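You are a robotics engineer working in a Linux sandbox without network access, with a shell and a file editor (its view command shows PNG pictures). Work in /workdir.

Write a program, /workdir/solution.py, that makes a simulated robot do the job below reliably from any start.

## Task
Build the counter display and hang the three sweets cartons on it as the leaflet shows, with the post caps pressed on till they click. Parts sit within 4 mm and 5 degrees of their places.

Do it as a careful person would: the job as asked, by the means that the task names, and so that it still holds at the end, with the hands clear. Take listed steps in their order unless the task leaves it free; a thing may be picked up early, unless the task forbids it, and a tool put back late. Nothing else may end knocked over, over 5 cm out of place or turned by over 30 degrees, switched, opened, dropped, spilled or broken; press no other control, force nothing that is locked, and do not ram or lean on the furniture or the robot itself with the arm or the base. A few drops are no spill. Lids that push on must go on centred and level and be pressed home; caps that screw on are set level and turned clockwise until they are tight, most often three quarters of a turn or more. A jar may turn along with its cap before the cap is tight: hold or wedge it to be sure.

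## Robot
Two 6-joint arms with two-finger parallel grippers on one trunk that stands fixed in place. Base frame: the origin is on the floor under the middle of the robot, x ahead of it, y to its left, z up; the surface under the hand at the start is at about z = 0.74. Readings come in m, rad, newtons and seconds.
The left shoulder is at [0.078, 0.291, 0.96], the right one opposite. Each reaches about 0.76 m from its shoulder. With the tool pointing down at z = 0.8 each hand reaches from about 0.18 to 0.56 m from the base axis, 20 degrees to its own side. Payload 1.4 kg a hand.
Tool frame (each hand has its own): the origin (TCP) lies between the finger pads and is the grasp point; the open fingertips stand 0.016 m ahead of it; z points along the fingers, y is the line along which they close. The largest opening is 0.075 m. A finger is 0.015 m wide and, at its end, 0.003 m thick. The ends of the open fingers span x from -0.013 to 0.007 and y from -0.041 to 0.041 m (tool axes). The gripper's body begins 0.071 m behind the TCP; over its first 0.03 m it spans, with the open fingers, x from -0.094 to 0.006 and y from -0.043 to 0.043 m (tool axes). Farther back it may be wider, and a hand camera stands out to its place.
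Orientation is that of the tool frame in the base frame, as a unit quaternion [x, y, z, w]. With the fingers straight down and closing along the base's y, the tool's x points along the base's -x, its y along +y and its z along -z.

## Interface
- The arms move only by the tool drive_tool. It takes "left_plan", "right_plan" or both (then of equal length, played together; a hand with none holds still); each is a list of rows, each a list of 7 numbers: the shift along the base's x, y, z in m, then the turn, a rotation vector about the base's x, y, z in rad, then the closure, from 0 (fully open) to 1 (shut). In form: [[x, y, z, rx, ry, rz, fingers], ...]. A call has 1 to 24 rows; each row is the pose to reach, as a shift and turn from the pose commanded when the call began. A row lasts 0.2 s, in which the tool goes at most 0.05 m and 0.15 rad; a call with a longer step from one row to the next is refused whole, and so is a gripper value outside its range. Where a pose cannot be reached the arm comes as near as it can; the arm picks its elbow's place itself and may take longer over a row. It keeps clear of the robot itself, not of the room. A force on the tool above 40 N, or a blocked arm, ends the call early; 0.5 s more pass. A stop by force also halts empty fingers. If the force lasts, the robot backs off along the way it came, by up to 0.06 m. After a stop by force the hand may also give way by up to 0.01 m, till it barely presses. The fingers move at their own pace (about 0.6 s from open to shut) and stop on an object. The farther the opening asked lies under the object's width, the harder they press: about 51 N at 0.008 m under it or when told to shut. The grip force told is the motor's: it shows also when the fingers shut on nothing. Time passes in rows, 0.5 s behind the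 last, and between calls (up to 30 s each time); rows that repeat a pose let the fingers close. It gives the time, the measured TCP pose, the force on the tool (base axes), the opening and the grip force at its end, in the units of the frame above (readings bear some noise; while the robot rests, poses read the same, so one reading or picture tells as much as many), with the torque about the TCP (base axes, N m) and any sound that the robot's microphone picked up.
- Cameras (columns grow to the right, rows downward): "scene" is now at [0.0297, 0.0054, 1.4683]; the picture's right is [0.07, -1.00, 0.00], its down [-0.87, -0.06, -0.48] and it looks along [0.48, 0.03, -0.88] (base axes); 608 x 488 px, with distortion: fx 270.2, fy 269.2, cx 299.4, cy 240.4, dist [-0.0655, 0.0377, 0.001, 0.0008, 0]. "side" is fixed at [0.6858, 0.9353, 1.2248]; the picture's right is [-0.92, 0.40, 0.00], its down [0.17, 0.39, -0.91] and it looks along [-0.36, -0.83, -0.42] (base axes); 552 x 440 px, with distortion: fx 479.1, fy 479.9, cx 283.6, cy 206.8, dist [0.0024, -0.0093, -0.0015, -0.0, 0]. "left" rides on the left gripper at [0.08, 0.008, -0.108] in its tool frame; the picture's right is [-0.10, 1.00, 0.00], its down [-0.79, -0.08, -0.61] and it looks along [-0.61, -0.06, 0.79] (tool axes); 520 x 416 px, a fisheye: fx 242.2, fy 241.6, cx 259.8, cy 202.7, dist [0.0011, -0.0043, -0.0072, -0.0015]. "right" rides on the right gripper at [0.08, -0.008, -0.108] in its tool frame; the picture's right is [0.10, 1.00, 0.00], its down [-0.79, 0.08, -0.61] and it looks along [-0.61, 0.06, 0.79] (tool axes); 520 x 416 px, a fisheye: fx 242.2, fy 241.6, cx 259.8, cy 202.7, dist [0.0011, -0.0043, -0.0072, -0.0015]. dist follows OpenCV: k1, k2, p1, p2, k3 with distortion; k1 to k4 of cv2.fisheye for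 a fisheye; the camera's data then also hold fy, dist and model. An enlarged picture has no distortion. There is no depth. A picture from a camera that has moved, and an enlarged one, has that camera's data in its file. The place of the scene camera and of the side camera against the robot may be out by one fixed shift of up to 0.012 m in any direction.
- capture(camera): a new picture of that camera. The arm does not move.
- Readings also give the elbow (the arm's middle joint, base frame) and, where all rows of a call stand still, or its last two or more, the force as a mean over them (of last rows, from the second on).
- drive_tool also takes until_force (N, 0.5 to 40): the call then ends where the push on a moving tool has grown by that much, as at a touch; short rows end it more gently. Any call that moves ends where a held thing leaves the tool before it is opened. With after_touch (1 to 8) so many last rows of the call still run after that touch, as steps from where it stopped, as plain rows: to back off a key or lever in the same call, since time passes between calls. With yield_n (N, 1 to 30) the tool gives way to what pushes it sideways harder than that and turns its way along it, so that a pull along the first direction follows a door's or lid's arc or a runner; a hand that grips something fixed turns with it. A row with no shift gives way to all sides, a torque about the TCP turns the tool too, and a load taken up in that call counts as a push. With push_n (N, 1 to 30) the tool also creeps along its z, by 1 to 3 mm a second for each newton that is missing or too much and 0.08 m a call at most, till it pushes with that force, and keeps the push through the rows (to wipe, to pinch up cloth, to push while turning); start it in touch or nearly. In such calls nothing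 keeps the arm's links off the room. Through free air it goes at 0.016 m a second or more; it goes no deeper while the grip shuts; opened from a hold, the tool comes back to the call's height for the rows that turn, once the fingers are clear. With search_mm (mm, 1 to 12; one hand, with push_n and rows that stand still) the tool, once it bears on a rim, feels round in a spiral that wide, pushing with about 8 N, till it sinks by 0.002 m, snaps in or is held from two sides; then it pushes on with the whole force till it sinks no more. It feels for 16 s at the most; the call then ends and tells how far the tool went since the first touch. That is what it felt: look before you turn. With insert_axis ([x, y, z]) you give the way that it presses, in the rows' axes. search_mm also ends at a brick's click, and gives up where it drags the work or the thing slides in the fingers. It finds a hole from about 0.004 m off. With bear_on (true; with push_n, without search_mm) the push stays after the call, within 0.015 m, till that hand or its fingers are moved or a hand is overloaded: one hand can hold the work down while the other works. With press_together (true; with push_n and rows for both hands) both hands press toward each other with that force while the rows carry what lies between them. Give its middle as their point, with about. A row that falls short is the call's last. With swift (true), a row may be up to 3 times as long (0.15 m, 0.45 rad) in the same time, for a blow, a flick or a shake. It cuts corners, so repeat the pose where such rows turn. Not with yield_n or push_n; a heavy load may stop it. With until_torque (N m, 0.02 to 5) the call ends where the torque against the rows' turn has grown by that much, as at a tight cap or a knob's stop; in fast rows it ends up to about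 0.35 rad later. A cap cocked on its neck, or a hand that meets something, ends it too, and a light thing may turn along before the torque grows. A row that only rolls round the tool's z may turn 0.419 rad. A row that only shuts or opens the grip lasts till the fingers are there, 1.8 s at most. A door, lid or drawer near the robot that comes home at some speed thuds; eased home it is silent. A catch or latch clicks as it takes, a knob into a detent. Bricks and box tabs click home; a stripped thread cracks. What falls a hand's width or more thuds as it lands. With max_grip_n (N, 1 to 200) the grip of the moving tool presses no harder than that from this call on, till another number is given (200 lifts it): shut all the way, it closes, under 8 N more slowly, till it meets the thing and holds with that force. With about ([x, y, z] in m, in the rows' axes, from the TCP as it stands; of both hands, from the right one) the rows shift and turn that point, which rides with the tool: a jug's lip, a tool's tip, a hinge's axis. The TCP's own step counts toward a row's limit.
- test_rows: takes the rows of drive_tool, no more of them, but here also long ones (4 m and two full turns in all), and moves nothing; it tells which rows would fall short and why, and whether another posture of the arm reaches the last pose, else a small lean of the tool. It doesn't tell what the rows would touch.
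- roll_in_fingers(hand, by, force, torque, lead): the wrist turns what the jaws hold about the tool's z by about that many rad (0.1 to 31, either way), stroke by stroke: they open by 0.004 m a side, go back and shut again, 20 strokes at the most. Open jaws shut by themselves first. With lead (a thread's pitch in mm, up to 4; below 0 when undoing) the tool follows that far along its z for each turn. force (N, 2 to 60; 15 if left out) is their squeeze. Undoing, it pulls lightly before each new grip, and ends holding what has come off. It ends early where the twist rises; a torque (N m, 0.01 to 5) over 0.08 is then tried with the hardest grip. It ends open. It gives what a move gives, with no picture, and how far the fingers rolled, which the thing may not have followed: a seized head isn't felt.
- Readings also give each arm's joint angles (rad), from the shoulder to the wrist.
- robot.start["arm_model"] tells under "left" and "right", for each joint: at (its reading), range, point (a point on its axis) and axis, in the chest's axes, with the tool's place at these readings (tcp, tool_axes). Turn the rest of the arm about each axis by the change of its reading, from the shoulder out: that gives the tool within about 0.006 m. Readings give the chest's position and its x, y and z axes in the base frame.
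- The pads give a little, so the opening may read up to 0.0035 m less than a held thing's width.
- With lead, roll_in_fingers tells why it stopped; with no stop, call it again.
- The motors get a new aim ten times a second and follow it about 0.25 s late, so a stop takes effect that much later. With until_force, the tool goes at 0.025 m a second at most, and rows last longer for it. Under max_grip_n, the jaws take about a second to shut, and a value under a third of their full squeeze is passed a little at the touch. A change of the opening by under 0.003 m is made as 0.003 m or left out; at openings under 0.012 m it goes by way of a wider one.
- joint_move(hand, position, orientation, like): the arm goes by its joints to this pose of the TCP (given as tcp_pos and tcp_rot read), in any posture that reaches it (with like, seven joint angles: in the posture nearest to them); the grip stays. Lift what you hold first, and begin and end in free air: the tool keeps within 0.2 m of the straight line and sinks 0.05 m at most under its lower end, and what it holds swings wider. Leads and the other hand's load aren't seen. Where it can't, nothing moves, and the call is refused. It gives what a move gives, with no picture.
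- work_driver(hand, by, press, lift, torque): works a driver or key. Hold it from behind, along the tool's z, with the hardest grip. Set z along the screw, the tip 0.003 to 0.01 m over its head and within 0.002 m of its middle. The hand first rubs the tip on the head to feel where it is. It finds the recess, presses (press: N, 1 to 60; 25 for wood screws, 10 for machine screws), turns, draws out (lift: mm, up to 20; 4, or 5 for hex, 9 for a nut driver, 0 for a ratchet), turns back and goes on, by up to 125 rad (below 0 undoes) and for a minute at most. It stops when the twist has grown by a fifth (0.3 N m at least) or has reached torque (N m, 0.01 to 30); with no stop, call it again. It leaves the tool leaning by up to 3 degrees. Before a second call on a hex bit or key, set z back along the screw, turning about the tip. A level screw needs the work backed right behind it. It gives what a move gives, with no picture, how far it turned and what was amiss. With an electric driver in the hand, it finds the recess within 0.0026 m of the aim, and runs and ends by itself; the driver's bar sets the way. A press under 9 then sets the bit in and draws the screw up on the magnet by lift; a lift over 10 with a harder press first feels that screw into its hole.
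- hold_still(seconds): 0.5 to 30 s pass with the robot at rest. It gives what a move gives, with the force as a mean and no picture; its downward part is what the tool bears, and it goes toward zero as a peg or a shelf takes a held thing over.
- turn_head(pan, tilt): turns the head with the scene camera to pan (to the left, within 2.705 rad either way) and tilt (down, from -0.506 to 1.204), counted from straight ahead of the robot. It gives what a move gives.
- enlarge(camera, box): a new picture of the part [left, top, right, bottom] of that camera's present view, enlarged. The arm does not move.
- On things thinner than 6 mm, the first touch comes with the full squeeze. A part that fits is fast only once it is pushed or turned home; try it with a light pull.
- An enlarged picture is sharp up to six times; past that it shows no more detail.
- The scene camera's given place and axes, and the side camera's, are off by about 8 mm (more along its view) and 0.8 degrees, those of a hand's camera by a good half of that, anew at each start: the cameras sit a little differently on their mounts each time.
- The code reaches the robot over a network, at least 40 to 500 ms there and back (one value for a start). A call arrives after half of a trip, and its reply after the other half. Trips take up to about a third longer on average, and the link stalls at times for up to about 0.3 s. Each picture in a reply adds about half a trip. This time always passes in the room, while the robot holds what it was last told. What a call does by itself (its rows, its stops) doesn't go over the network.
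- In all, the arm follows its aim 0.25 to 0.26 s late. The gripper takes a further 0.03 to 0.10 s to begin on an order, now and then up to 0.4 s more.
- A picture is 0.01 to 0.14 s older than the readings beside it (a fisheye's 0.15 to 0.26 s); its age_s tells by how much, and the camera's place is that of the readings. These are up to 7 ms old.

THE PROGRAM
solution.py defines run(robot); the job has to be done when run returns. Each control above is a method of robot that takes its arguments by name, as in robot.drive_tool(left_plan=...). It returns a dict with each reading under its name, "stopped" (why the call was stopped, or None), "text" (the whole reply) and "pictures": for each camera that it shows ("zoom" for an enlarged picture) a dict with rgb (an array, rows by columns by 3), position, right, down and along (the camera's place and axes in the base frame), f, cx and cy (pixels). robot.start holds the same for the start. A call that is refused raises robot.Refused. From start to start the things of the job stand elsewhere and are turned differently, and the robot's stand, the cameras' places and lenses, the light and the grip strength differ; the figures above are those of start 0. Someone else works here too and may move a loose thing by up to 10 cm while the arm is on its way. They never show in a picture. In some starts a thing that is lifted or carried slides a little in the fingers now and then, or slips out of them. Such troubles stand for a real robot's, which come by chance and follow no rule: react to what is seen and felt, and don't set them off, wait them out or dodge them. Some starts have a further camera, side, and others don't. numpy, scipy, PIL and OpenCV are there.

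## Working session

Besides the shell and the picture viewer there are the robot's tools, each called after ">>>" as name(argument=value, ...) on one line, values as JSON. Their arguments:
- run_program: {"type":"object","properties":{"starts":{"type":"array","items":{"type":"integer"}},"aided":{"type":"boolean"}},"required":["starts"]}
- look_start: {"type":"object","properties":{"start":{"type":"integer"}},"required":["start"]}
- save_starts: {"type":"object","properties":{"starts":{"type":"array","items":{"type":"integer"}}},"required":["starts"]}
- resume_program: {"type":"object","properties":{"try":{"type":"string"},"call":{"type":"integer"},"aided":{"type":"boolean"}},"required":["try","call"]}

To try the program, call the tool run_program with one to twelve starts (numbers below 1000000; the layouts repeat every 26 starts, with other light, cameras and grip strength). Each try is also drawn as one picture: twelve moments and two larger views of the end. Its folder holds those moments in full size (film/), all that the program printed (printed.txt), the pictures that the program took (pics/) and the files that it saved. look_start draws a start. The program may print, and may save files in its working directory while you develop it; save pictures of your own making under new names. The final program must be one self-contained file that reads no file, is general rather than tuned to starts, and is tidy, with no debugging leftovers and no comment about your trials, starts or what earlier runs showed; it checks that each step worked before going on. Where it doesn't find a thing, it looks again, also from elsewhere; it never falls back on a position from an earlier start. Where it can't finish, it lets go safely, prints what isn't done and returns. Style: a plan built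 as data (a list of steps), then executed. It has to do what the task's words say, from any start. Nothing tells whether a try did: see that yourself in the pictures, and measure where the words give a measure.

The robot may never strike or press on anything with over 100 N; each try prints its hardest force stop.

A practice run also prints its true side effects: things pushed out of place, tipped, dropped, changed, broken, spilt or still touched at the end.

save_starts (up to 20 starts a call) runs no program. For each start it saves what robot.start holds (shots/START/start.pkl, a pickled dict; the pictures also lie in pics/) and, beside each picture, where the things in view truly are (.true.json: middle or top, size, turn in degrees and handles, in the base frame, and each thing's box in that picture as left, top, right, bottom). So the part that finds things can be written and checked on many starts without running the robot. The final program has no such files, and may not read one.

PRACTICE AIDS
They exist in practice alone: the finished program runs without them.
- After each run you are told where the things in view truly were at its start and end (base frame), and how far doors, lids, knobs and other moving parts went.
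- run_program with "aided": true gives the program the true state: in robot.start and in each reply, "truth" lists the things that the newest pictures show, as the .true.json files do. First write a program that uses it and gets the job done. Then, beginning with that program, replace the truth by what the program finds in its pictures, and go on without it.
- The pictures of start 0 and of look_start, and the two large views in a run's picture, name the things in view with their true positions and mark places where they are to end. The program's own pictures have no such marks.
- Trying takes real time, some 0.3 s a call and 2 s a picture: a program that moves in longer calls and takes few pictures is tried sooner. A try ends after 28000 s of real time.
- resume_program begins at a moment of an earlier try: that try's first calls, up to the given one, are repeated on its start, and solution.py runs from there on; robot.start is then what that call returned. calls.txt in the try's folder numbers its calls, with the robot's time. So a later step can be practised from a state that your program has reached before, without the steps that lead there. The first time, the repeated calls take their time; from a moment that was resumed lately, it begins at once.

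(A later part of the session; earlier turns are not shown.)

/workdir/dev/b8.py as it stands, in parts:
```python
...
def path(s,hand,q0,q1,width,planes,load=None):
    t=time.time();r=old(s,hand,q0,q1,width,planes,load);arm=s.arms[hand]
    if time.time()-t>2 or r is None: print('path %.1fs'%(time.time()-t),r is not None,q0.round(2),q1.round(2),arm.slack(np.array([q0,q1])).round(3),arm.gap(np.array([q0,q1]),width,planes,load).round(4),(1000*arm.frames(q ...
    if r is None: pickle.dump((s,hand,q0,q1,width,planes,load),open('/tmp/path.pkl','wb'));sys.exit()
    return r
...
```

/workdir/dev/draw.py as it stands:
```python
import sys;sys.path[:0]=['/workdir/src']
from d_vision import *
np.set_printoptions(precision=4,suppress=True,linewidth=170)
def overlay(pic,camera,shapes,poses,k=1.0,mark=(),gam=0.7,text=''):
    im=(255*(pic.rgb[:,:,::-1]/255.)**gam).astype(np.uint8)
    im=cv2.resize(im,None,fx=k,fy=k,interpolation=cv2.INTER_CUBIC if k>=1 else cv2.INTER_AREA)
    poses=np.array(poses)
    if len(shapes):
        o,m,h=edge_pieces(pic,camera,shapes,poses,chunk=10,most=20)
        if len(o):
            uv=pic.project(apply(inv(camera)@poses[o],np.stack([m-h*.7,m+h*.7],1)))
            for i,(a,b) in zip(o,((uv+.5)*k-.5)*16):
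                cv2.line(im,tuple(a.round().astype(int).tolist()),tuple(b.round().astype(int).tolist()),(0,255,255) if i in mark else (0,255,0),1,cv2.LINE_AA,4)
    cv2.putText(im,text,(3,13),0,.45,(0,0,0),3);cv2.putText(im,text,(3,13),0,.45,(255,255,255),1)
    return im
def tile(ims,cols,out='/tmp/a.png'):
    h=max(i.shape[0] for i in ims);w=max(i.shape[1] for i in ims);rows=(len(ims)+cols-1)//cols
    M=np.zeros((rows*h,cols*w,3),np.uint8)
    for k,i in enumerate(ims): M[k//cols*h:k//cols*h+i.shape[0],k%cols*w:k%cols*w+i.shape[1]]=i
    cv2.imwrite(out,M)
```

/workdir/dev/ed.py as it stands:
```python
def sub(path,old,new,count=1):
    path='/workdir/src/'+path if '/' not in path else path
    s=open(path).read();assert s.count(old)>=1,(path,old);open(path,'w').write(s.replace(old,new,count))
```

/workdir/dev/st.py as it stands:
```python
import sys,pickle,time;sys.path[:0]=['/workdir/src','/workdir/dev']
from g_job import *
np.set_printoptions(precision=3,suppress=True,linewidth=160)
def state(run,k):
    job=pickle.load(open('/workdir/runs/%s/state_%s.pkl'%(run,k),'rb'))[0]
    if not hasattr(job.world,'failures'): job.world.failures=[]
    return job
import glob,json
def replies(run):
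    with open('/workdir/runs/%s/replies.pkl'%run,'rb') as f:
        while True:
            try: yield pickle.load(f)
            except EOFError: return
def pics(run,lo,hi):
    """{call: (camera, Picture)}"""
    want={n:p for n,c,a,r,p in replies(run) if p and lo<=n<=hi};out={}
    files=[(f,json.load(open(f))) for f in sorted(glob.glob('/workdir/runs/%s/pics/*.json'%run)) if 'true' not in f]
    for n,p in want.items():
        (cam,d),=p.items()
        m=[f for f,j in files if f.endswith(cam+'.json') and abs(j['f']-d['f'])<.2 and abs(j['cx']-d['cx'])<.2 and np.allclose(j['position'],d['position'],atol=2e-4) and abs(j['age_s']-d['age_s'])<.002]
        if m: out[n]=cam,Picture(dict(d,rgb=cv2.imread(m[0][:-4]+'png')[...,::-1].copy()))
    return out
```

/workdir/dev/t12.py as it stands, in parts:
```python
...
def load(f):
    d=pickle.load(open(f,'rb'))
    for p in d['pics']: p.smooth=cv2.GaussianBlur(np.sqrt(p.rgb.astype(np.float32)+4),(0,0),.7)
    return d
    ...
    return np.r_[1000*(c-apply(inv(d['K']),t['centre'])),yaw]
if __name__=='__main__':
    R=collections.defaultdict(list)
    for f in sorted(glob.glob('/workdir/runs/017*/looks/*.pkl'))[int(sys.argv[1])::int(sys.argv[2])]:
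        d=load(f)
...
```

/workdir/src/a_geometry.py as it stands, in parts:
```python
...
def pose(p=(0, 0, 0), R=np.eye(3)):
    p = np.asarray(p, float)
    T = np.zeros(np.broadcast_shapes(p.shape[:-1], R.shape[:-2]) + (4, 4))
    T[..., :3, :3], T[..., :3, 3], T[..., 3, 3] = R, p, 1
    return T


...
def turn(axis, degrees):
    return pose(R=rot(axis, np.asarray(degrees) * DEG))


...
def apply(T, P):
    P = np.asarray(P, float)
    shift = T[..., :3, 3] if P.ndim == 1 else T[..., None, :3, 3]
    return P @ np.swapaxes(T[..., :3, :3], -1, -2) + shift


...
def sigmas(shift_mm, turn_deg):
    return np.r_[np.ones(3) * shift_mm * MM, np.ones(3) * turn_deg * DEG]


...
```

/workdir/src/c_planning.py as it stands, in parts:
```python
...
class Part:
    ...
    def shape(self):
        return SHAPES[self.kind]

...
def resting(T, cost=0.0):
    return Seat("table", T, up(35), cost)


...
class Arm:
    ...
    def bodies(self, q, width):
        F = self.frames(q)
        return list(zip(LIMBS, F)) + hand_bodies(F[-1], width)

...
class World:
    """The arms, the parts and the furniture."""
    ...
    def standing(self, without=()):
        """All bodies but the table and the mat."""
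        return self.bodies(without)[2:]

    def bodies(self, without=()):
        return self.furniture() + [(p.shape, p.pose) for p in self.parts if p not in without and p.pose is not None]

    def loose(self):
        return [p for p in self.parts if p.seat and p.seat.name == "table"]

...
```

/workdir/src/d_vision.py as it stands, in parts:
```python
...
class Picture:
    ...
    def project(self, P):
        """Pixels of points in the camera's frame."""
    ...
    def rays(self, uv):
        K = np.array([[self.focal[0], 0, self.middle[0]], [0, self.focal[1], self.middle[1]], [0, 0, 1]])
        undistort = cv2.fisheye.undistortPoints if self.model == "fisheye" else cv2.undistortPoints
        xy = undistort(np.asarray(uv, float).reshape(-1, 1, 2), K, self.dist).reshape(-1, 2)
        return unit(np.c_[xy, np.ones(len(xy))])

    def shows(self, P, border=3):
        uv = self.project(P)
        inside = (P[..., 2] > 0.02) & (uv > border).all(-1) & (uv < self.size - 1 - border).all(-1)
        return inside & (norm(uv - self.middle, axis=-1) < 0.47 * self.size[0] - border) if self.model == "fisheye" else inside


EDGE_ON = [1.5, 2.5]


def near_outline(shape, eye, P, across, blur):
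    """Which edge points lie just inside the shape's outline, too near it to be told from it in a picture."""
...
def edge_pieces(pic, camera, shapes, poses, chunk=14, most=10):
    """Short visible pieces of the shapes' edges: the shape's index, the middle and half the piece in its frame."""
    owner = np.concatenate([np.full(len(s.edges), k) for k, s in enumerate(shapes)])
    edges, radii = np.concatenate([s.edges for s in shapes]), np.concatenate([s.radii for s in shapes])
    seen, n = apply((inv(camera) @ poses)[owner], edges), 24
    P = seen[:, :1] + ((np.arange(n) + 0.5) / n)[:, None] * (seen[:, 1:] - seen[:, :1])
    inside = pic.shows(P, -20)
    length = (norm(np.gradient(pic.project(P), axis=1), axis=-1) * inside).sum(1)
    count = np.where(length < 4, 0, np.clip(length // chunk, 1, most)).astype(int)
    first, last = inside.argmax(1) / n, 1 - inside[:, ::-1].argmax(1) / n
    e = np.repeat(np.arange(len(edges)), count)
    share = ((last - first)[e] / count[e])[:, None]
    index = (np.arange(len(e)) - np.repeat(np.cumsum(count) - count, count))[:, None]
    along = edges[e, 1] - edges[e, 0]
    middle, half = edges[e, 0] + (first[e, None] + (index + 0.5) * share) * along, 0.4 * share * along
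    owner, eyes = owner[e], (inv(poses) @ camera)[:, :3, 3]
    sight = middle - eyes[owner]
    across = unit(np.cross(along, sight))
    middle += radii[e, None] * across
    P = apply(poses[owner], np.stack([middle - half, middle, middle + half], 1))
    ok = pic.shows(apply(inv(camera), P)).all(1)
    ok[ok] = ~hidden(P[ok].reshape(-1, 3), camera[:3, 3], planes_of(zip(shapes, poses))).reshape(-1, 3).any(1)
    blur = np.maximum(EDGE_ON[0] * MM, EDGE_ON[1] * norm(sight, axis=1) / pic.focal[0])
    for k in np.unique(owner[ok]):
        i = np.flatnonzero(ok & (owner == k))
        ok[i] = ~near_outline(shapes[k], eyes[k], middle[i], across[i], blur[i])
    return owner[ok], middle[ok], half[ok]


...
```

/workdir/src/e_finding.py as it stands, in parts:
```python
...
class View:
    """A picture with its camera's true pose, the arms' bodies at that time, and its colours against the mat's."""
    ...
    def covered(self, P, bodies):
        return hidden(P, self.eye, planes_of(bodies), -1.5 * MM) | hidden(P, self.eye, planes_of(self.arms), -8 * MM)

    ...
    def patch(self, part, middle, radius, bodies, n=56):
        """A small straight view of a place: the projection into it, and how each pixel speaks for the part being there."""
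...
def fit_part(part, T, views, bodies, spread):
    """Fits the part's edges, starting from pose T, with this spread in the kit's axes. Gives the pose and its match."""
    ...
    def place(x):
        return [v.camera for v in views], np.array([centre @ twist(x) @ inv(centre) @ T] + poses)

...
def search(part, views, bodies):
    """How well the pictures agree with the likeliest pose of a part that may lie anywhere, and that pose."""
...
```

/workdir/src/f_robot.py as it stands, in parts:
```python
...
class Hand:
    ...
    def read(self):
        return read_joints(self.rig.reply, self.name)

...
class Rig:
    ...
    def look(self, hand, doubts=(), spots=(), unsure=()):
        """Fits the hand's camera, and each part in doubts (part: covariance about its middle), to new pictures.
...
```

```bash
cd /workdir; cat > /tmp/e6.py <<'EOF'
from ed import sub
D='src/d_vision.py'
sub(D,'EDGE_ON = [1.5, 2.5]\n\n\n','')
sub(D,'np.maximum(EDGE_ON[0] * MM, EDGE_ON[1] * norm','np.maximum(1.2 * MM, 2.5 * norm')
EOF
PYTHONPATH=dev python3 /tmp/e6.py; sed -n 1,60p dev/f3.py; grep -h "found cap" runs/017_start1{07,18,21,23}/trace.txt | cut -c1-170
```

```text
from draw import *
from bench1 import *
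from e_finding import *
import pickle
ims=[]
for s in map(int,sys.argv[1:]):
    L=pickle.load(open(f'../runs/008_start{s}/log.pkl','rb'));tr=L[3][2]['truth'];K=kit_of(tr);head=pickle.load(open(f'/tmp/head{s}.pkl','rb'))
    w=World(K);w.parts=kit_parts();arms=[b for a in w.arms for b in a.bodies(PARKED,OPEN)]
    whole=Picture(L[3][2]['pictures']['scene']);mat=mat_colour(whole,head,w.bodies()[2:]+arms)
    views=[View(Picture(L[i][2]['pictures']['zoom']),head,arms,mat) for i in range(4,12)]
    truth=loose_of(tr,K)
    for kind,colour in (('carton','red'),('carton','yellow'),('carton','pink'),('cap','black'),('cap','black')):
        p=Part(kind,kind,None,None,colour);t=time.time();DEBUG.clear()
        T=search(p,views,w.bodies()[2:])
        if T is None: print(s,colour,'NOT FOUND %.1fs'%(time.time()-t),[('%.2f'%d[0],'%.2f'%d[1]) for d in DEBUG]);continue
        p.pose=T;c=apply(T,p.shape.centre)
        q=min([q for q in truth if q.kind==kind],key=lambda q:norm(apply(q.pose,q.shape.centre)-c))
        if kind=='cap': print(s,colour,(1000*(c-apply(q.pose,q.shape.centre))).round(1),'tilt %.0f/%.0f'%(np.arccos(T[2,2])/DEG,np.arccos(q.pose[2,2])/DEG),'yaw %.0f'%((np.arctan2(T[1,1],T[0,1])-np.arctan2(q.pose[1,1],q.pose[0,1]))/DEG%180),'%.1fs'%(time.time()-t),' '.join('%.2f*%.2f(%.0f/%d t%.0f)'%(*d[:4],np.arccos(d[4][2,2])/DEG) for d in sorted(DEBUG,key=lambda d:-d[0]*d[1])[:3]))
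        v=[d for d in DEBUG if d[4] is T][0][5][0];u=v.pic.project(apply(inv(head),c))
        k=1.3 if kind=='carton' else 3
        if kind=='cap': ims.append(cv2.getRectSubPix(overlay(v.pic,head,[p.shape],[T],k),(260,260),tuple(map(float,u*k))))
        w.parts.append(p)
tile(ims,7)
[11 6/22] found cap [149.0, -207.0, 8.0] ERR[0.1, -0.1, -0.3] yaw-3 tilt 0/0 0.85*0.48(t0) 0.75*0.53(t7) 0.80*0.40(t0)
[11 6/27] found cap [-167.0, 356.0, 8.0] ERR[0.4, 0.3, -0.4] yaw-1 tilt 0/0 0.61*0.54(t0) 0.55*0.59(t3) 0.53*0.29(t90)
[29 47/84] found cap [149.0, -207.0, 8.0] ERR[0.4, -0.2, -0.4] yaw-1 tilt 0/0 0.63*0.53(t0) 0.58*0.58(t3) 0.59*0.38(t16)
[29 47/85] found cap [-167.0, 356.0, 8.0] ERR[0.3, 0.4, -0.4] yaw-1 tilt 0/0 0.77*0.54(t0) 0.78*0.54(t0) 0.70*0.58(t5)
[352 471/675] found cap [-167.0, 356.0, 8.0] ERR[-0.2, 0.0, 0.0] yaw-0 tilt 0/0 0.85*0.78(t0) 0.85*0.78(t0) 0.77*0.78(t1)
[383 509/727] found cap [149.0, -207.0, 8.0] ERR[-0.0, -0.2, -0.3] yaw0 tilt 0/0 0.44*0.75(t0) 0.40*0.74(t2) 0.57*0.40(t10)
[408 535/765] found cap [180.0, -198.0, 6.0] ERR[-0.9, 2.5, 7.3] yaw81 tilt 123/180 0.61*0.44(t123) 0.44*0.40(t121) 0.42*0.26(t119)
[413 547/778] found cap [180.0, -202.0, -1.0] ERR[-1.0, -2.4, 0.4] yaw-1 tilt 179/180 0.50*0.51(t179) 0.53*0.45(t17) 0.48*0.39(t170)
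[423 556/794] found cap [179.0, -201.0, 5.0] ERR[-1.6, -0.7, 6.5] yaw-12 tilt 50/180 0.75*0.44(t50) 0.63*0.51(t132) 0.63*0.45(t123)
[428 567/803] found cap [183.0, -202.0, 1.0] ERR[1.7, -2.0, 2.4] yaw-8 tilt 18/180 0.35*0.53(t18) 0.27*0.58(t146) 0.29*0.40(t52)
[432 570/808] found cap [184.0, -202.0, 6.0] ERR[3.3, -1.5, 7.0] yaw86 tilt 32/180 0.46*0.46(t32) 0.45*0.40(t139) 0.34*0.48(t153)
[436 572/813] found cap [185.0, -201.0, 6.0] ERR[3.7, -0.5, 7.3] yaw84 tilt 30/180 0.59*0.52(t30) 0.42*0.58(t154) 0.36*0.53(t19)
[452 587/831] found cap [177.0, -195.0, 7.0] ERR[-2.3, 0.6, 8.5] yaw-5 tilt 125/180 0.76*0.51(t125) 0.64*0.58(t133) 0.78*0.47(t49)
[456 596/840] found cap [178.0, -194.0, 8.0] ERR[-0.7, 1.7, 9.4] yaw88 tilt 133/180 0.58*0.44(t133) 0.62*0.35(t125) 0.63*0.24(t117)
[460 600/846] found cap None  0.32*0.16(t4) 0.00*0.15(t90) 0.00*0.15(t87)
[470 608/857] found cap [177.0, -195.0, 9.0] ERR[-1.6, 1.5, 10.0] yaw87 tilt 133/180 0.65*0.56(t133) 0.75*0.46(t126) 0.76*0.34(t53)
[479 608/867] found cap [177.0, -197.0, 5.0] ERR[-1.9, -1.0, 6.2] yaw-7 tilt 49/180 0.75*0.50(t49) 0.69*0.54(t133) 0.64*0.51(t133)
[482 620/876] found cap [179.0, -197.0, -1.0] ERR[-0.2, -0.5, -0.1] yaw-2 tilt 1/180 0.60*0.49(t1) 0.56*0.47(t171) 0.56*0.47(t9)
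[486 626/883] found cap [189.0, -196.0, -2.0] ERR[9.7, 0.2, -1.2] yaw0 tilt 161/180 0.59*0.51(t161) 0.55*0.50(t160) 0.47*0.50(t24)
[490 629/889] found cap [183.0, -197.0, 6.0] ERR[3.8, -1.1, 6.7] yaw-89 tilt 32/180 0.52*0.44(t32) 0.41*0.52(t153) 0.49*0.36(t149)
[494 632/894] found cap [190.0, -198.0, -3.0] ERR[11.1, -2.2, -1.8] yaw90 tilt 161/180 0.56*0.56(t161) 0.49*0.55(t27) 0.48*0.52(t18)
[498 635/899] found cap [177.0, -195.0, 8.0] ERR[-1.9, 1.1, 9.0] yaw-6 tilt 139/180 0.72*0.46(t139) 0.68*0.32(t50) 0.51*0.27(t147)
[501 641/905] found cap None  0.00*0.22(t133)
[510 647/918] found cap [178.0, -195.0, 9.0] ERR[-1.5, 1.4, 10.0] yaw87 tilt 133/180 0.63*0.58(t133) 0.70*0.50(t122) 0.77*0.43(t49)
[515 656/930] found cap None  0.00*0.33(t132)
[524 662/942] found cap [176.0, -196.0, 8.0] ERR[-3.1, -0.0, 9.2] yaw76 tilt 124/180 0.75*0.50(t124) 0.79*0.43(t50) 0.64*0.52(t133)
[529 672/953] found cap None  0.00*0.33(t123)
[538 678/965] found cap [176.0, -196.0, 8.0] ERR[-2.9, -0.0, 9.1] yaw76 tilt 124/180 0.75*0.49(t124) 0.70*0.50(t40) 0.69*0.49(t122)
[543 688/977] found cap [176.0, -196.0, 9.0] ERR[-2.7, 0.5, 9.6] yaw65 tilt 123/180 0.61*0.48(t123) 0.82*0.29(t91) 0.86*0.24(t180)
[11 7/32] found cap [156.0, 19.0, 6.0] ERR[-0.9, 0.6, 0.7] yaw-89 tilt 28/23 0.81*0.47(t28) 0.76*0.39(t161) 0.68*0.32(t90)
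[11 7/34] found cap [-122.0, 71.0, 8.0] ERR[0.4, 0.3, -0.4] yaw0 tilt 0/0 0.92*0.68(t0) 0.82*0.72(t4) 0.91*0.59(t180)
[29 58/76] found cap [156.0, 18.0, 6.0] ERR[-1.0, -0.2, 1.3] yaw7 tilt 26/23 0.70*0.51(t26) 0.70*0.43(t155) 0.59*0.47(t31)
[29 58/77] found cap [-122.0, 71.0, 8.0] ERR[0.3, 0.2, -0.2] yaw0 tilt 0/0 0.93*0.67(t0) 0.93*0.66(t0) 0.83*0.70(t3)
[34 71/91] found cap None  -315.90*0.27(t28)
[43 79/107] found cap [207.0, -60.0, 9.0] ERR[-9.1, -3.1, 10.4] yaw19 tilt 96/0 0.67*0.35(t96) 0.57*0.36(t0) 0.58*0.34(t80)
[48 99/126] found cap [214.0, -56.0, 5.0] ERR[-2.4, 0.9, 6.2] yaw-90 tilt 154/0 0.64*0.67(t154) 0.55*0.58(t148) 0.59*0.52(t25)
[52 103/133] found cap [217.0, -57.0, 2.0] ERR[1.1, 0.4, 3.2] yaw-80 tilt 157/0 0.61*0.64(t157) 0.51*0.58(t159)
[56 108/140] found cap [218.0, -58.0, 1.0] ERR[2.1, -1.4, 2.1] yaw-83 tilt 158/0 0.62*0.64(t158) 0.59*0.65(t158) 0.55*0.58(t22)
[75 138/186] found cap [-149.0, -75.0, 7.0] ERR[-0.7, -0.2, -1.0] yaw-1 tilt 180/180 0.93*0.62(t180) 0.88*0.60(t1) 0.78*0.65(t5)
[79 148/197] found cap [-149.0, -76.0, 7.0] ERR[-0.8, -0.5, -0.6] yaw-0 tilt 180/180 0.95*0.60(t180) 0.95*0.59(t180) 0.96*0.55(t0)
[112 212/285] found cap [-78.0, 191.0, 16.0] ERR[0.7, -0.8, 1.7] yaw-18 tilt 93/90 0.67*0.78(t93) 0.67*0.78(t93) 0.71*0.72(t90)
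[384 704/865] found cap [-79.0, 191.0, 14.0] ERR[-0.2, -1.0, 0.4] yaw-41 tilt 90/90 0.92*0.83(t90) 0.92*0.82(t90) 0.83*0.82(t91)
[441 796/1021] found cap [-122.0, 71.0, 8.0] ERR[-0.1, -0.1, -0.3] yaw0 tilt 0/0 0.83*0.83(t0) 0.83*0.82(t0) 0.74*0.82(t2)
[453 818/1049] found cap [-165.0, -66.0, 8.0] ERR[0.1, 0.1, -0.4] yaw-0 tilt 1/0 0.94*0.76(t1) 0.94*0.75(t0) 0.84*0.77(t2)
[457 826/1057] found cap [-165.0, -66.0, 8.0] ERR[0.1, -0.4, -0.0] yaw-0 tilt 0/0 0.89*0.74(t0) 0.89*0.74(t0) 0.80*0.73(t1)
[11 6/23] found cap [-222.0, -274.0, 8.0] ERR[-1.0, 0.3, 5.3] yaw-8 tilt 20/26 0.76*0.52(t20) 0.77*0.42(t82) 0.78*0.42(t76)
[11 6/26] found cap [-123.0, -195.0, 8.0] ERR[0.3, -0.2, -0.4] yaw1 tilt 0/0 0.91*0.54(t0) 0.82*0.56(t2) 0.80*0.49(t67)
[29 51/84] found cap [-221.0, -274.0, 5.0] ERR[-0.1, 0.2, 2.4] yaw-2 tilt 8/26 0.54*0.46(t8) 0.53*0.47(t20) 0.60*0.35(t0)
[29 51/85] found cap [-123.0, -195.0, 8.0] ERR[0.2, -0.2, -0.4] yaw1 tilt 0/0 0.88*0.52(t0) 0.88*0.52(t0) 0.81*0.55(t6)
[266 416/572] found cap [-123.0, -195.0, 7.0] ERR[0.2, -0.2, -1.0] yaw-0 tilt 1/0 0.89*0.78(t1) 0.89*0.78(t1) 0.89*0.78(t1)
[279 435/600] found cap [-143.0, -253.0, 8.0] ERR[-0.5, -0.4, -0.1] yaw-0 tilt 0/0 0.88*0.79(t0) 0.88*0.78(t0) 0.79*0.78(t2)
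[284 449/612] found cap [-154.0, -235.0, 13.0] ERR[-11.7, 17.8, 5.0] yaw-89 tilt 147/0 0.69*0.55(t147) 0.64*0.46(t148) 0.19*0.79(t0)
[287 453/618] found cap [-155.0, -234.0, 9.0] ERR[-12.7, 19.2, 1.1] yaw-88 tilt 170/0 0.47*0.53(t170) 0.41*0.46(t0) 0.37*0.45(t7)
[292 468/632] found cap [-155.0, -239.0, 7.0] ERR[-13.1, 13.6, -1.0] yaw-90 tilt 172/0 0.55*0.51(t172) 0.53*0.51(t171) 0.52*0.52(t8)
[296 473/641] found cap [-142.0, -253.0, 7.0] ERR[-0.1, -0.4, -0.7] yaw0 tilt 0/0 0.89*0.79(t0) 0.81*0.80(t4) 0.88*0.54(t0)
[301 489/657] found cap [-152.0, -240.0, 7.0] ERR[-9.8, 13.3, -0.6] yaw-6 tilt 158/0 0.63*0.44(t158) 0.19*0.78(t0) 0.19*0.79(t0)
[304 494/663] found cap [-150.0, -241.0, 9.0] ERR[-8.4, 11.7, 1.0] yaw-8 tilt 146/0 0.67*0.55(t146) 0.57*0.48(t147) 0.51*0.41(t146)
[310 511/680] found cap [-142.0, -254.0, 7.0] ERR[-0.4, -0.6, -0.6] yaw0 tilt 0/0 0.90*0.74(t0) 0.81*0.75(t12) 0.88*0.53(t179)
[316 528/695] found cap [-154.0, -235.0, 10.0] ERR[-12.0, 18.0, 2.2] yaw-88 tilt 156/0 0.72*0.47(t156) 0.66*0.38(t175) 0.70*0.33(t179)
[319 531/700] found cap [-153.0, -236.0, 12.0] ERR[-11.2, 16.6, 3.9] yaw-87 tilt 150/0 0.77*0.58(t150) 0.74*0.53(t150) 0.57*0.50(t160)
[343 569/741] found cap [-122.0, 118.0, 8.0] ERR[-0.3, -0.3, -0.3] yaw-0 tilt 0/0 0.90*0.79(t0) 0.81*0.79(t1) 0.90*0.61(t180)
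[348 579/750] found cap [-122.0, 118.0, 8.0] ERR[-0.1, 0.1, -0.2] yaw-0 tilt 0/0 0.90*0.83(t0) 0.90*0.83(t0) 0.80*0.82(t1)
[375 616/801] found cap [-222.0, -274.0, 3.0] ERR[-0.5, -0.1, 0.3] yaw1 tilt 16/26 0.74*0.66(t16) 0.74*0.65(t15) 0.78*0.47(t179)
[388 636/827] found cap [-89.0, -410.0, 8.0] ERR[-0.1, -0.7, -0.4] yaw0 tilt 0/0 0.89*0.81(t0) 0.89*0.81(t0) 0.80*0.80(t1)
[392 641/835] found cap [-89.0, -410.0, 8.0] ERR[-0.4, -0.7, -0.0] yaw0 tilt 0/0 0.83*0.79(t0) 0.83*0.79(t0) 0.75*0.78(t1)
[11 6/23] found cap [98.0, 95.0, 8.0] ERR[0.3, 0.4, -0.4] yaw-2 tilt 0/0 0.91*0.52(t0) 0.81*0.57(t4) 0.84*0.47(t79)
[11 6/26] found cap None  0.37*0.16(t60) 0.37*0.15(t64) 0.37*0.14(t65)
[27 41/75] found cap [98.0, 95.0, 8.0] ERR[0.3, 0.1, -0.3] yaw0 tilt 0/0 0.91*0.53(t0) 0.91*0.53(t0) 0.83*0.55(t3)
[27 41/87] found cap [-175.0, 90.0, 8.0] ERR[-0.1, 0.4, -0.5] yaw-0 tilt 0/0 0.39*0.40(t0) 0.35*0.44(t3) 0.35*0.39(t176)
[52 85/135] found cap [98.0, 95.0, 8.0] ERR[0.1, 0.1, 0.0] yaw-0 tilt 0/0 0.92*0.77(t0) 0.92*0.77(t0) 0.82*0.77(t1)
[69 104/161] found cap [102.0, 99.0, 8.0] ERR[0.2, -0.2, -0.1] yaw-0 tilt 0/0 0.91*0.77(t0) 0.91*0.77(t0) 0.81*0.76(t1)
```

```bash
cd /workdir/dev; cat > capset.py <<'EOF'
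# all saved looks that were followed by a 'found' of a loose part
from t12 import *
import re
from draw import *
def cases(pattern,kind):
    for run in sorted(glob.glob('/workdir/runs/'+pattern)):
        L=open(run+'/trace.txt').read().split('\n')
        for a,b in zip(L,L[1:]):
            m=re.search(r'look(\d+) ',a)
            if m and '|' not in a and 'found' in b and kind in b.split('[')[1] and a.split()[0]==b.split()[0]:
                d=load(run+'/looks/%s.pkl'%m.group(1))
                if len(d['pics'])>1: d['name']=run.split('/')[-1].replace('_start','/')+':'+m.group(1);yield d
def setup(d,kind):
    w=World.__new__(World);w.place(d['kit'])
    for a,b in zip(w.arms,d['bases']): a.base=b
    w.parts=[Part(k,k,T,s and (SEATS.get(s) or resting(T)),c) for k,T,s,c in d['world']]
    arms=[b for i,a in enumerate(w.arms) for b in a.bodies(d['joints'][i],d['width'] if i==d['hand'] else OPEN)]
    V=[View(p,c,arms,d['mat']['scene' if c[2,3]>.65 and p.told[2,3]>1.4 else HANDS[d['hand']]]) for p,c in zip(d['pics'],d['cameras'])]
    v=V[1];ray=v.pic.rays([v.pic.size/2])[0]@v.camera[:3,:3].T
    part=min([p for p in w.loose() if p.kind==kind],key=lambda p:norm(np.cross(p.middle-v.eye,ray)))
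    ts=[t for t in d['truth'] if tracing.NAMES[kind] in t['name'] and 'tilt' in t]
    t=min(ts,key=lambda t:norm(apply(inv(d['K']),t['centre'])-part.middle)) if ts else None
    return w,V,part,t
if __name__=='__main__':
    ims=[]
    for d in cases(sys.argv[1],'cap'):
        if d['name'].split('/')[1] not in sys.argv[2:]: continue
        w,V,part,t=setup(d,'cap');row=[]
        for v in V[1:]:
            pr,vote=v.patch(part,part.middle,1.7*part.shape.radius,w.standing([part]))
            u=v.pic.project(apply(inv(v.camera),part.middle));r=1.7*part.shape.radius*v.pic.focal[0]/norm(v.eye-part.middle)
            crop=cv2.resize(cv2.getRectSubPix(v.pic.rgb,(int(2*r),int(2*r)),tuple(map(float,u))),(170,170))
            crop=(255*(crop/255)**.6).astype(np.uint8)
            row+=[crop,cv2.resize(np.repeat(((vote+1)*127)[...,None],3,2).astype(np.uint8),(170,170),interpolation=0)]
        im=np.hstack((row+[np.zeros((170,170,3),np.uint8)]*4)[:4]).copy();cv2.putText(im,d['name'],(2,12),0,.45,(255,255,0));ims.append(im)
    if len(ims)%2: ims.append(ims[0]*0)
    cv2.imwrite('/tmp/a.png',np.vstack([np.hstack(ims[i:i+2]) for i in range(0,len(ims),2)])[...,::-1])
EOF
python3 - <<'EOF'
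import sys;sys.path.insert(0,'/workdir/dev')
from capset import *
print(*[d['name'][4:] for d in cases('017*','cap')])
EOF
```

```text
106:099 106:109 106:115 106:117 106:129 106:131 106:134 107:070 107:075 107:081 107:084 107:086 107:088 107:091 107:093 107:097 107:099 107:101 107:103 107:105 107:107 107:110 107:113 107:116 118:019 118:022 118:024 118:026 118:030 118:032 118:038 118:083 118:090 118:093 118:095 121:058 121:061 121:063 121:065 121:067 121:069 121:071 121:073 121:075 121:077 121:079 121:082 121:084 121:089 121:092 121:094 123:023 123:026 125:058 125:063 125:065 125:067 125:069 125:071
```

```bash
cd /workdir/dev; python3 capset.py '017*' 107:075 107:084 107:088 107:091 107:099 118:019 118:022 118:026 121:063 121:067 121:073 121:084
```

```text
(no output)
```

View /tmp/a.png

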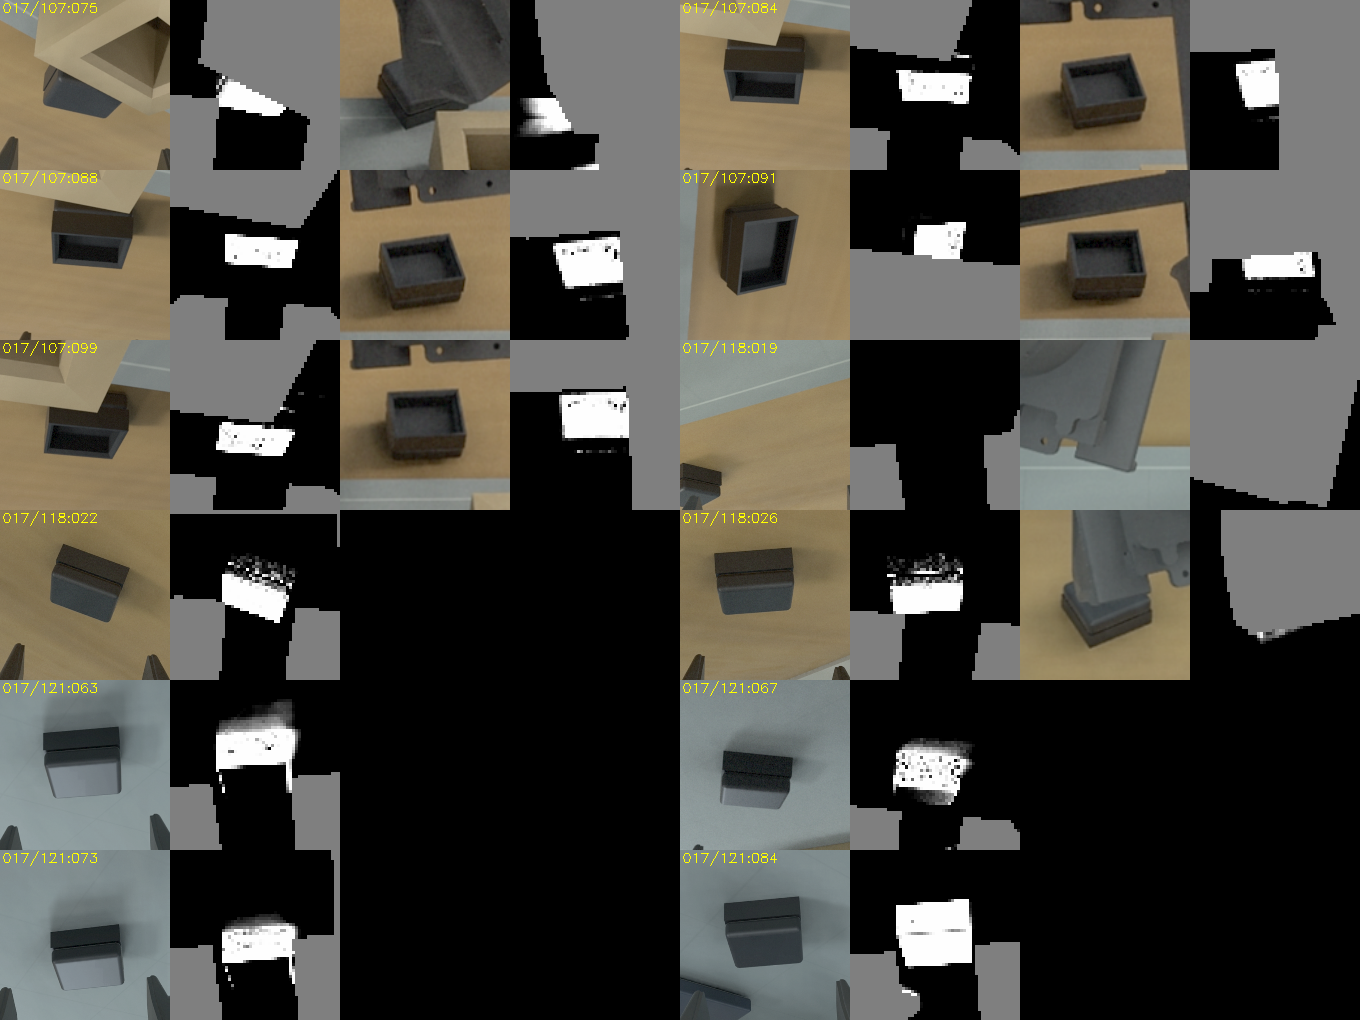

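```bash
cd /workdir/dev; cat > /tmp/t3.py <<'EOF'
import sys;sys.path.insert(0,'/workdir/dev')
from capset import *
# colour statistics inside / around true caps
IN=[];OUT=[]
for d in cases('01[4-7]*','cap'):
    try: w,V,part,t=setup(d,'cap')
    except Exception as e: continue
    if t is None or t['tilt'] not in(0,180): continue
    T=pose(apply(inv(d['K']),t['centre']),rot(Z,t['yaw']*DEG+np.pi/2*0))@turn(X,t['tilt'])@pose(-part.shape.centre)
    best=max([T,T@turn(Z,90)],key=lambda T:fit_part(part,T,V[1:],w.standing([part]),sigmas(1,1))[1])
    T,m=fit_part(part,best,V[1:],w.standing([part]),sigmas(1,1))
    if m<.5: continue
    for v in V[1:]:
        g=np.stack(np.meshgrid(*[np.linspace(-1,1,7)]*3),-1).reshape(-1,3)
        P=apply(T,part.shape.centre+g*[.010,.012,.006])
        a=np.random.rand(300)*6.28;r=.03+.03*np.random.rand(300);Q=apply(T,part.shape.centre)+np.c_[r*np.cos(a),r*np.sin(a),0*a-.007]
        for S,L in((P,IN),(Q,OUT)):
            ok=v.pic.shows(apply(inv(v.camera),S))&~v.covered(S,w.standing([part]))
            u=v.pic.project(apply(inv(v.camera),S[ok])).round().astype(int)
            L.append(np.c_[np.array([c[u[:,1],u[:,0]] for c in v.colours]).T,np.full(len(u),T[2,3]<-.004 or (T[2,2]<0 and T[2,3]<.01))])
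IN,OUT=np.vstack(IN),np.vstack(OUT);pickle.dump((IN,OUT),open('/tmp/io.pkl','wb'))
for nm,A in(('cap',IN),('around',OUT)):
    for wood in(0,1):
        B=A[A[:,3]==wood];print(nm,'wood' if wood else 'mat',len(B))
        for j,n in enumerate('r b light'.split()): print('   ',n,np.percentile(B[:,j],[1,5,25,50,75,95,99]).round(2))
im=np.zeros((400,1000,3),np.uint8)
for A,c in((OUT,(0,200,0)),(IN,(0,0,255))):
    for j in(0,1):
        for p in A[::3]: cv2.circle(im,(int(500*j+250+p[j]*250),int(80-p[2]*100)),1,c,-1)
for j in(0,1):
    for k in np.arange(-.8,.9,.4): cv2.putText(im,'%.1f'%k,(int(500*j+240+k*250),395),0,.4,(255,255,255))
for k in np.arange(-3,.6,.5): cv2.putText(im,'%.1f'%k,(0,int(84-k*100)),0,.4,(255,255,255))
cv2.imwrite('/tmp/a.png',im)
EOF
OMP_NUM_THREADS=1 python3 /tmp/t3.py
```

```text
Traceback (most recent call last):
  File "/tmp/t3.py", line 5, in <module>
    for d in cases('01[4-7]*','cap'):
             ~~~~~^^^^^^^^^^^^^^^^^^
  File "/workdir/dev/capset.py", line 7, in cases
    L=open(run+'/trace.txt').read().split('\n')
      ~~~~^^^^^^^^^^^^^^^^^^
FileNotFoundError: [Errno 2] No such file or directory: '/workdir/runs/016_start39/trace.txt'
```

View /tmp/a.png

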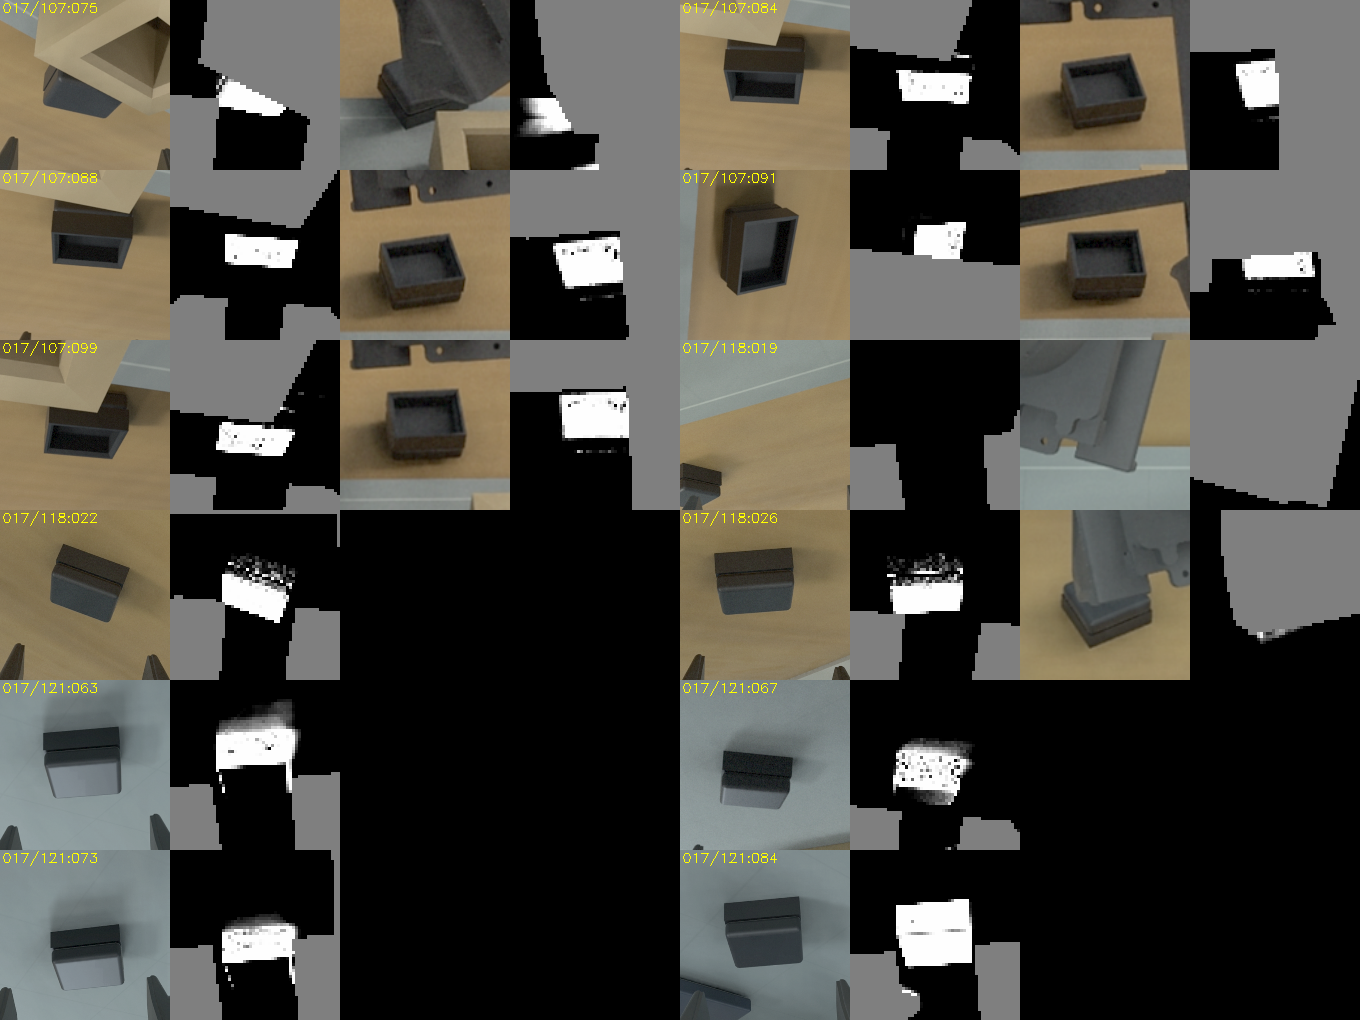

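```bash
cd /workdir/dev; sed -i "s/'01\[4-7\]\*'/'01[457]*'/" /tmp/t3.py; OMP_NUM_THREADS=1 python3 /tmp/t3.py
```

```text
cap mat 24745
    r [-0.18 -0.11 -0.02  0.01  0.03  0.06  0.08]
    b [-0.04 -0.    0.04  0.06  0.08  0.11  0.15]
    light [-2.57 -2.15 -1.31 -1.14 -0.94 -0.48 -0.06]
cap wood 6605
    r [-0.16 -0.08 -0.02  0.03  0.22  0.34  0.38]
    b [-0.57 -0.47 -0.23  0.02  0.07  0.11  0.15]
    light [-2.98 -2.72 -1.85 -1.54 -1.19 -0.87 -0.65]
around mat 13838
    r [-0.07 -0.04 -0.02 -0.    0.01  0.32  0.34]
    b [-0.55 -0.5  -0.    0.    0.01  0.03  0.06]
    light [-1.11 -0.59 -0.12  0.01  0.1   0.23  0.34]
around wood 3977
    r [-0.06 -0.05  0.08  0.3   0.31  0.33  0.34]
    b [-0.55 -0.53 -0.5  -0.48 -0.06  0.01  0.08]
    light [-2.61 -0.65 -0.07  0.01  0.07  0.15  0.21]
```

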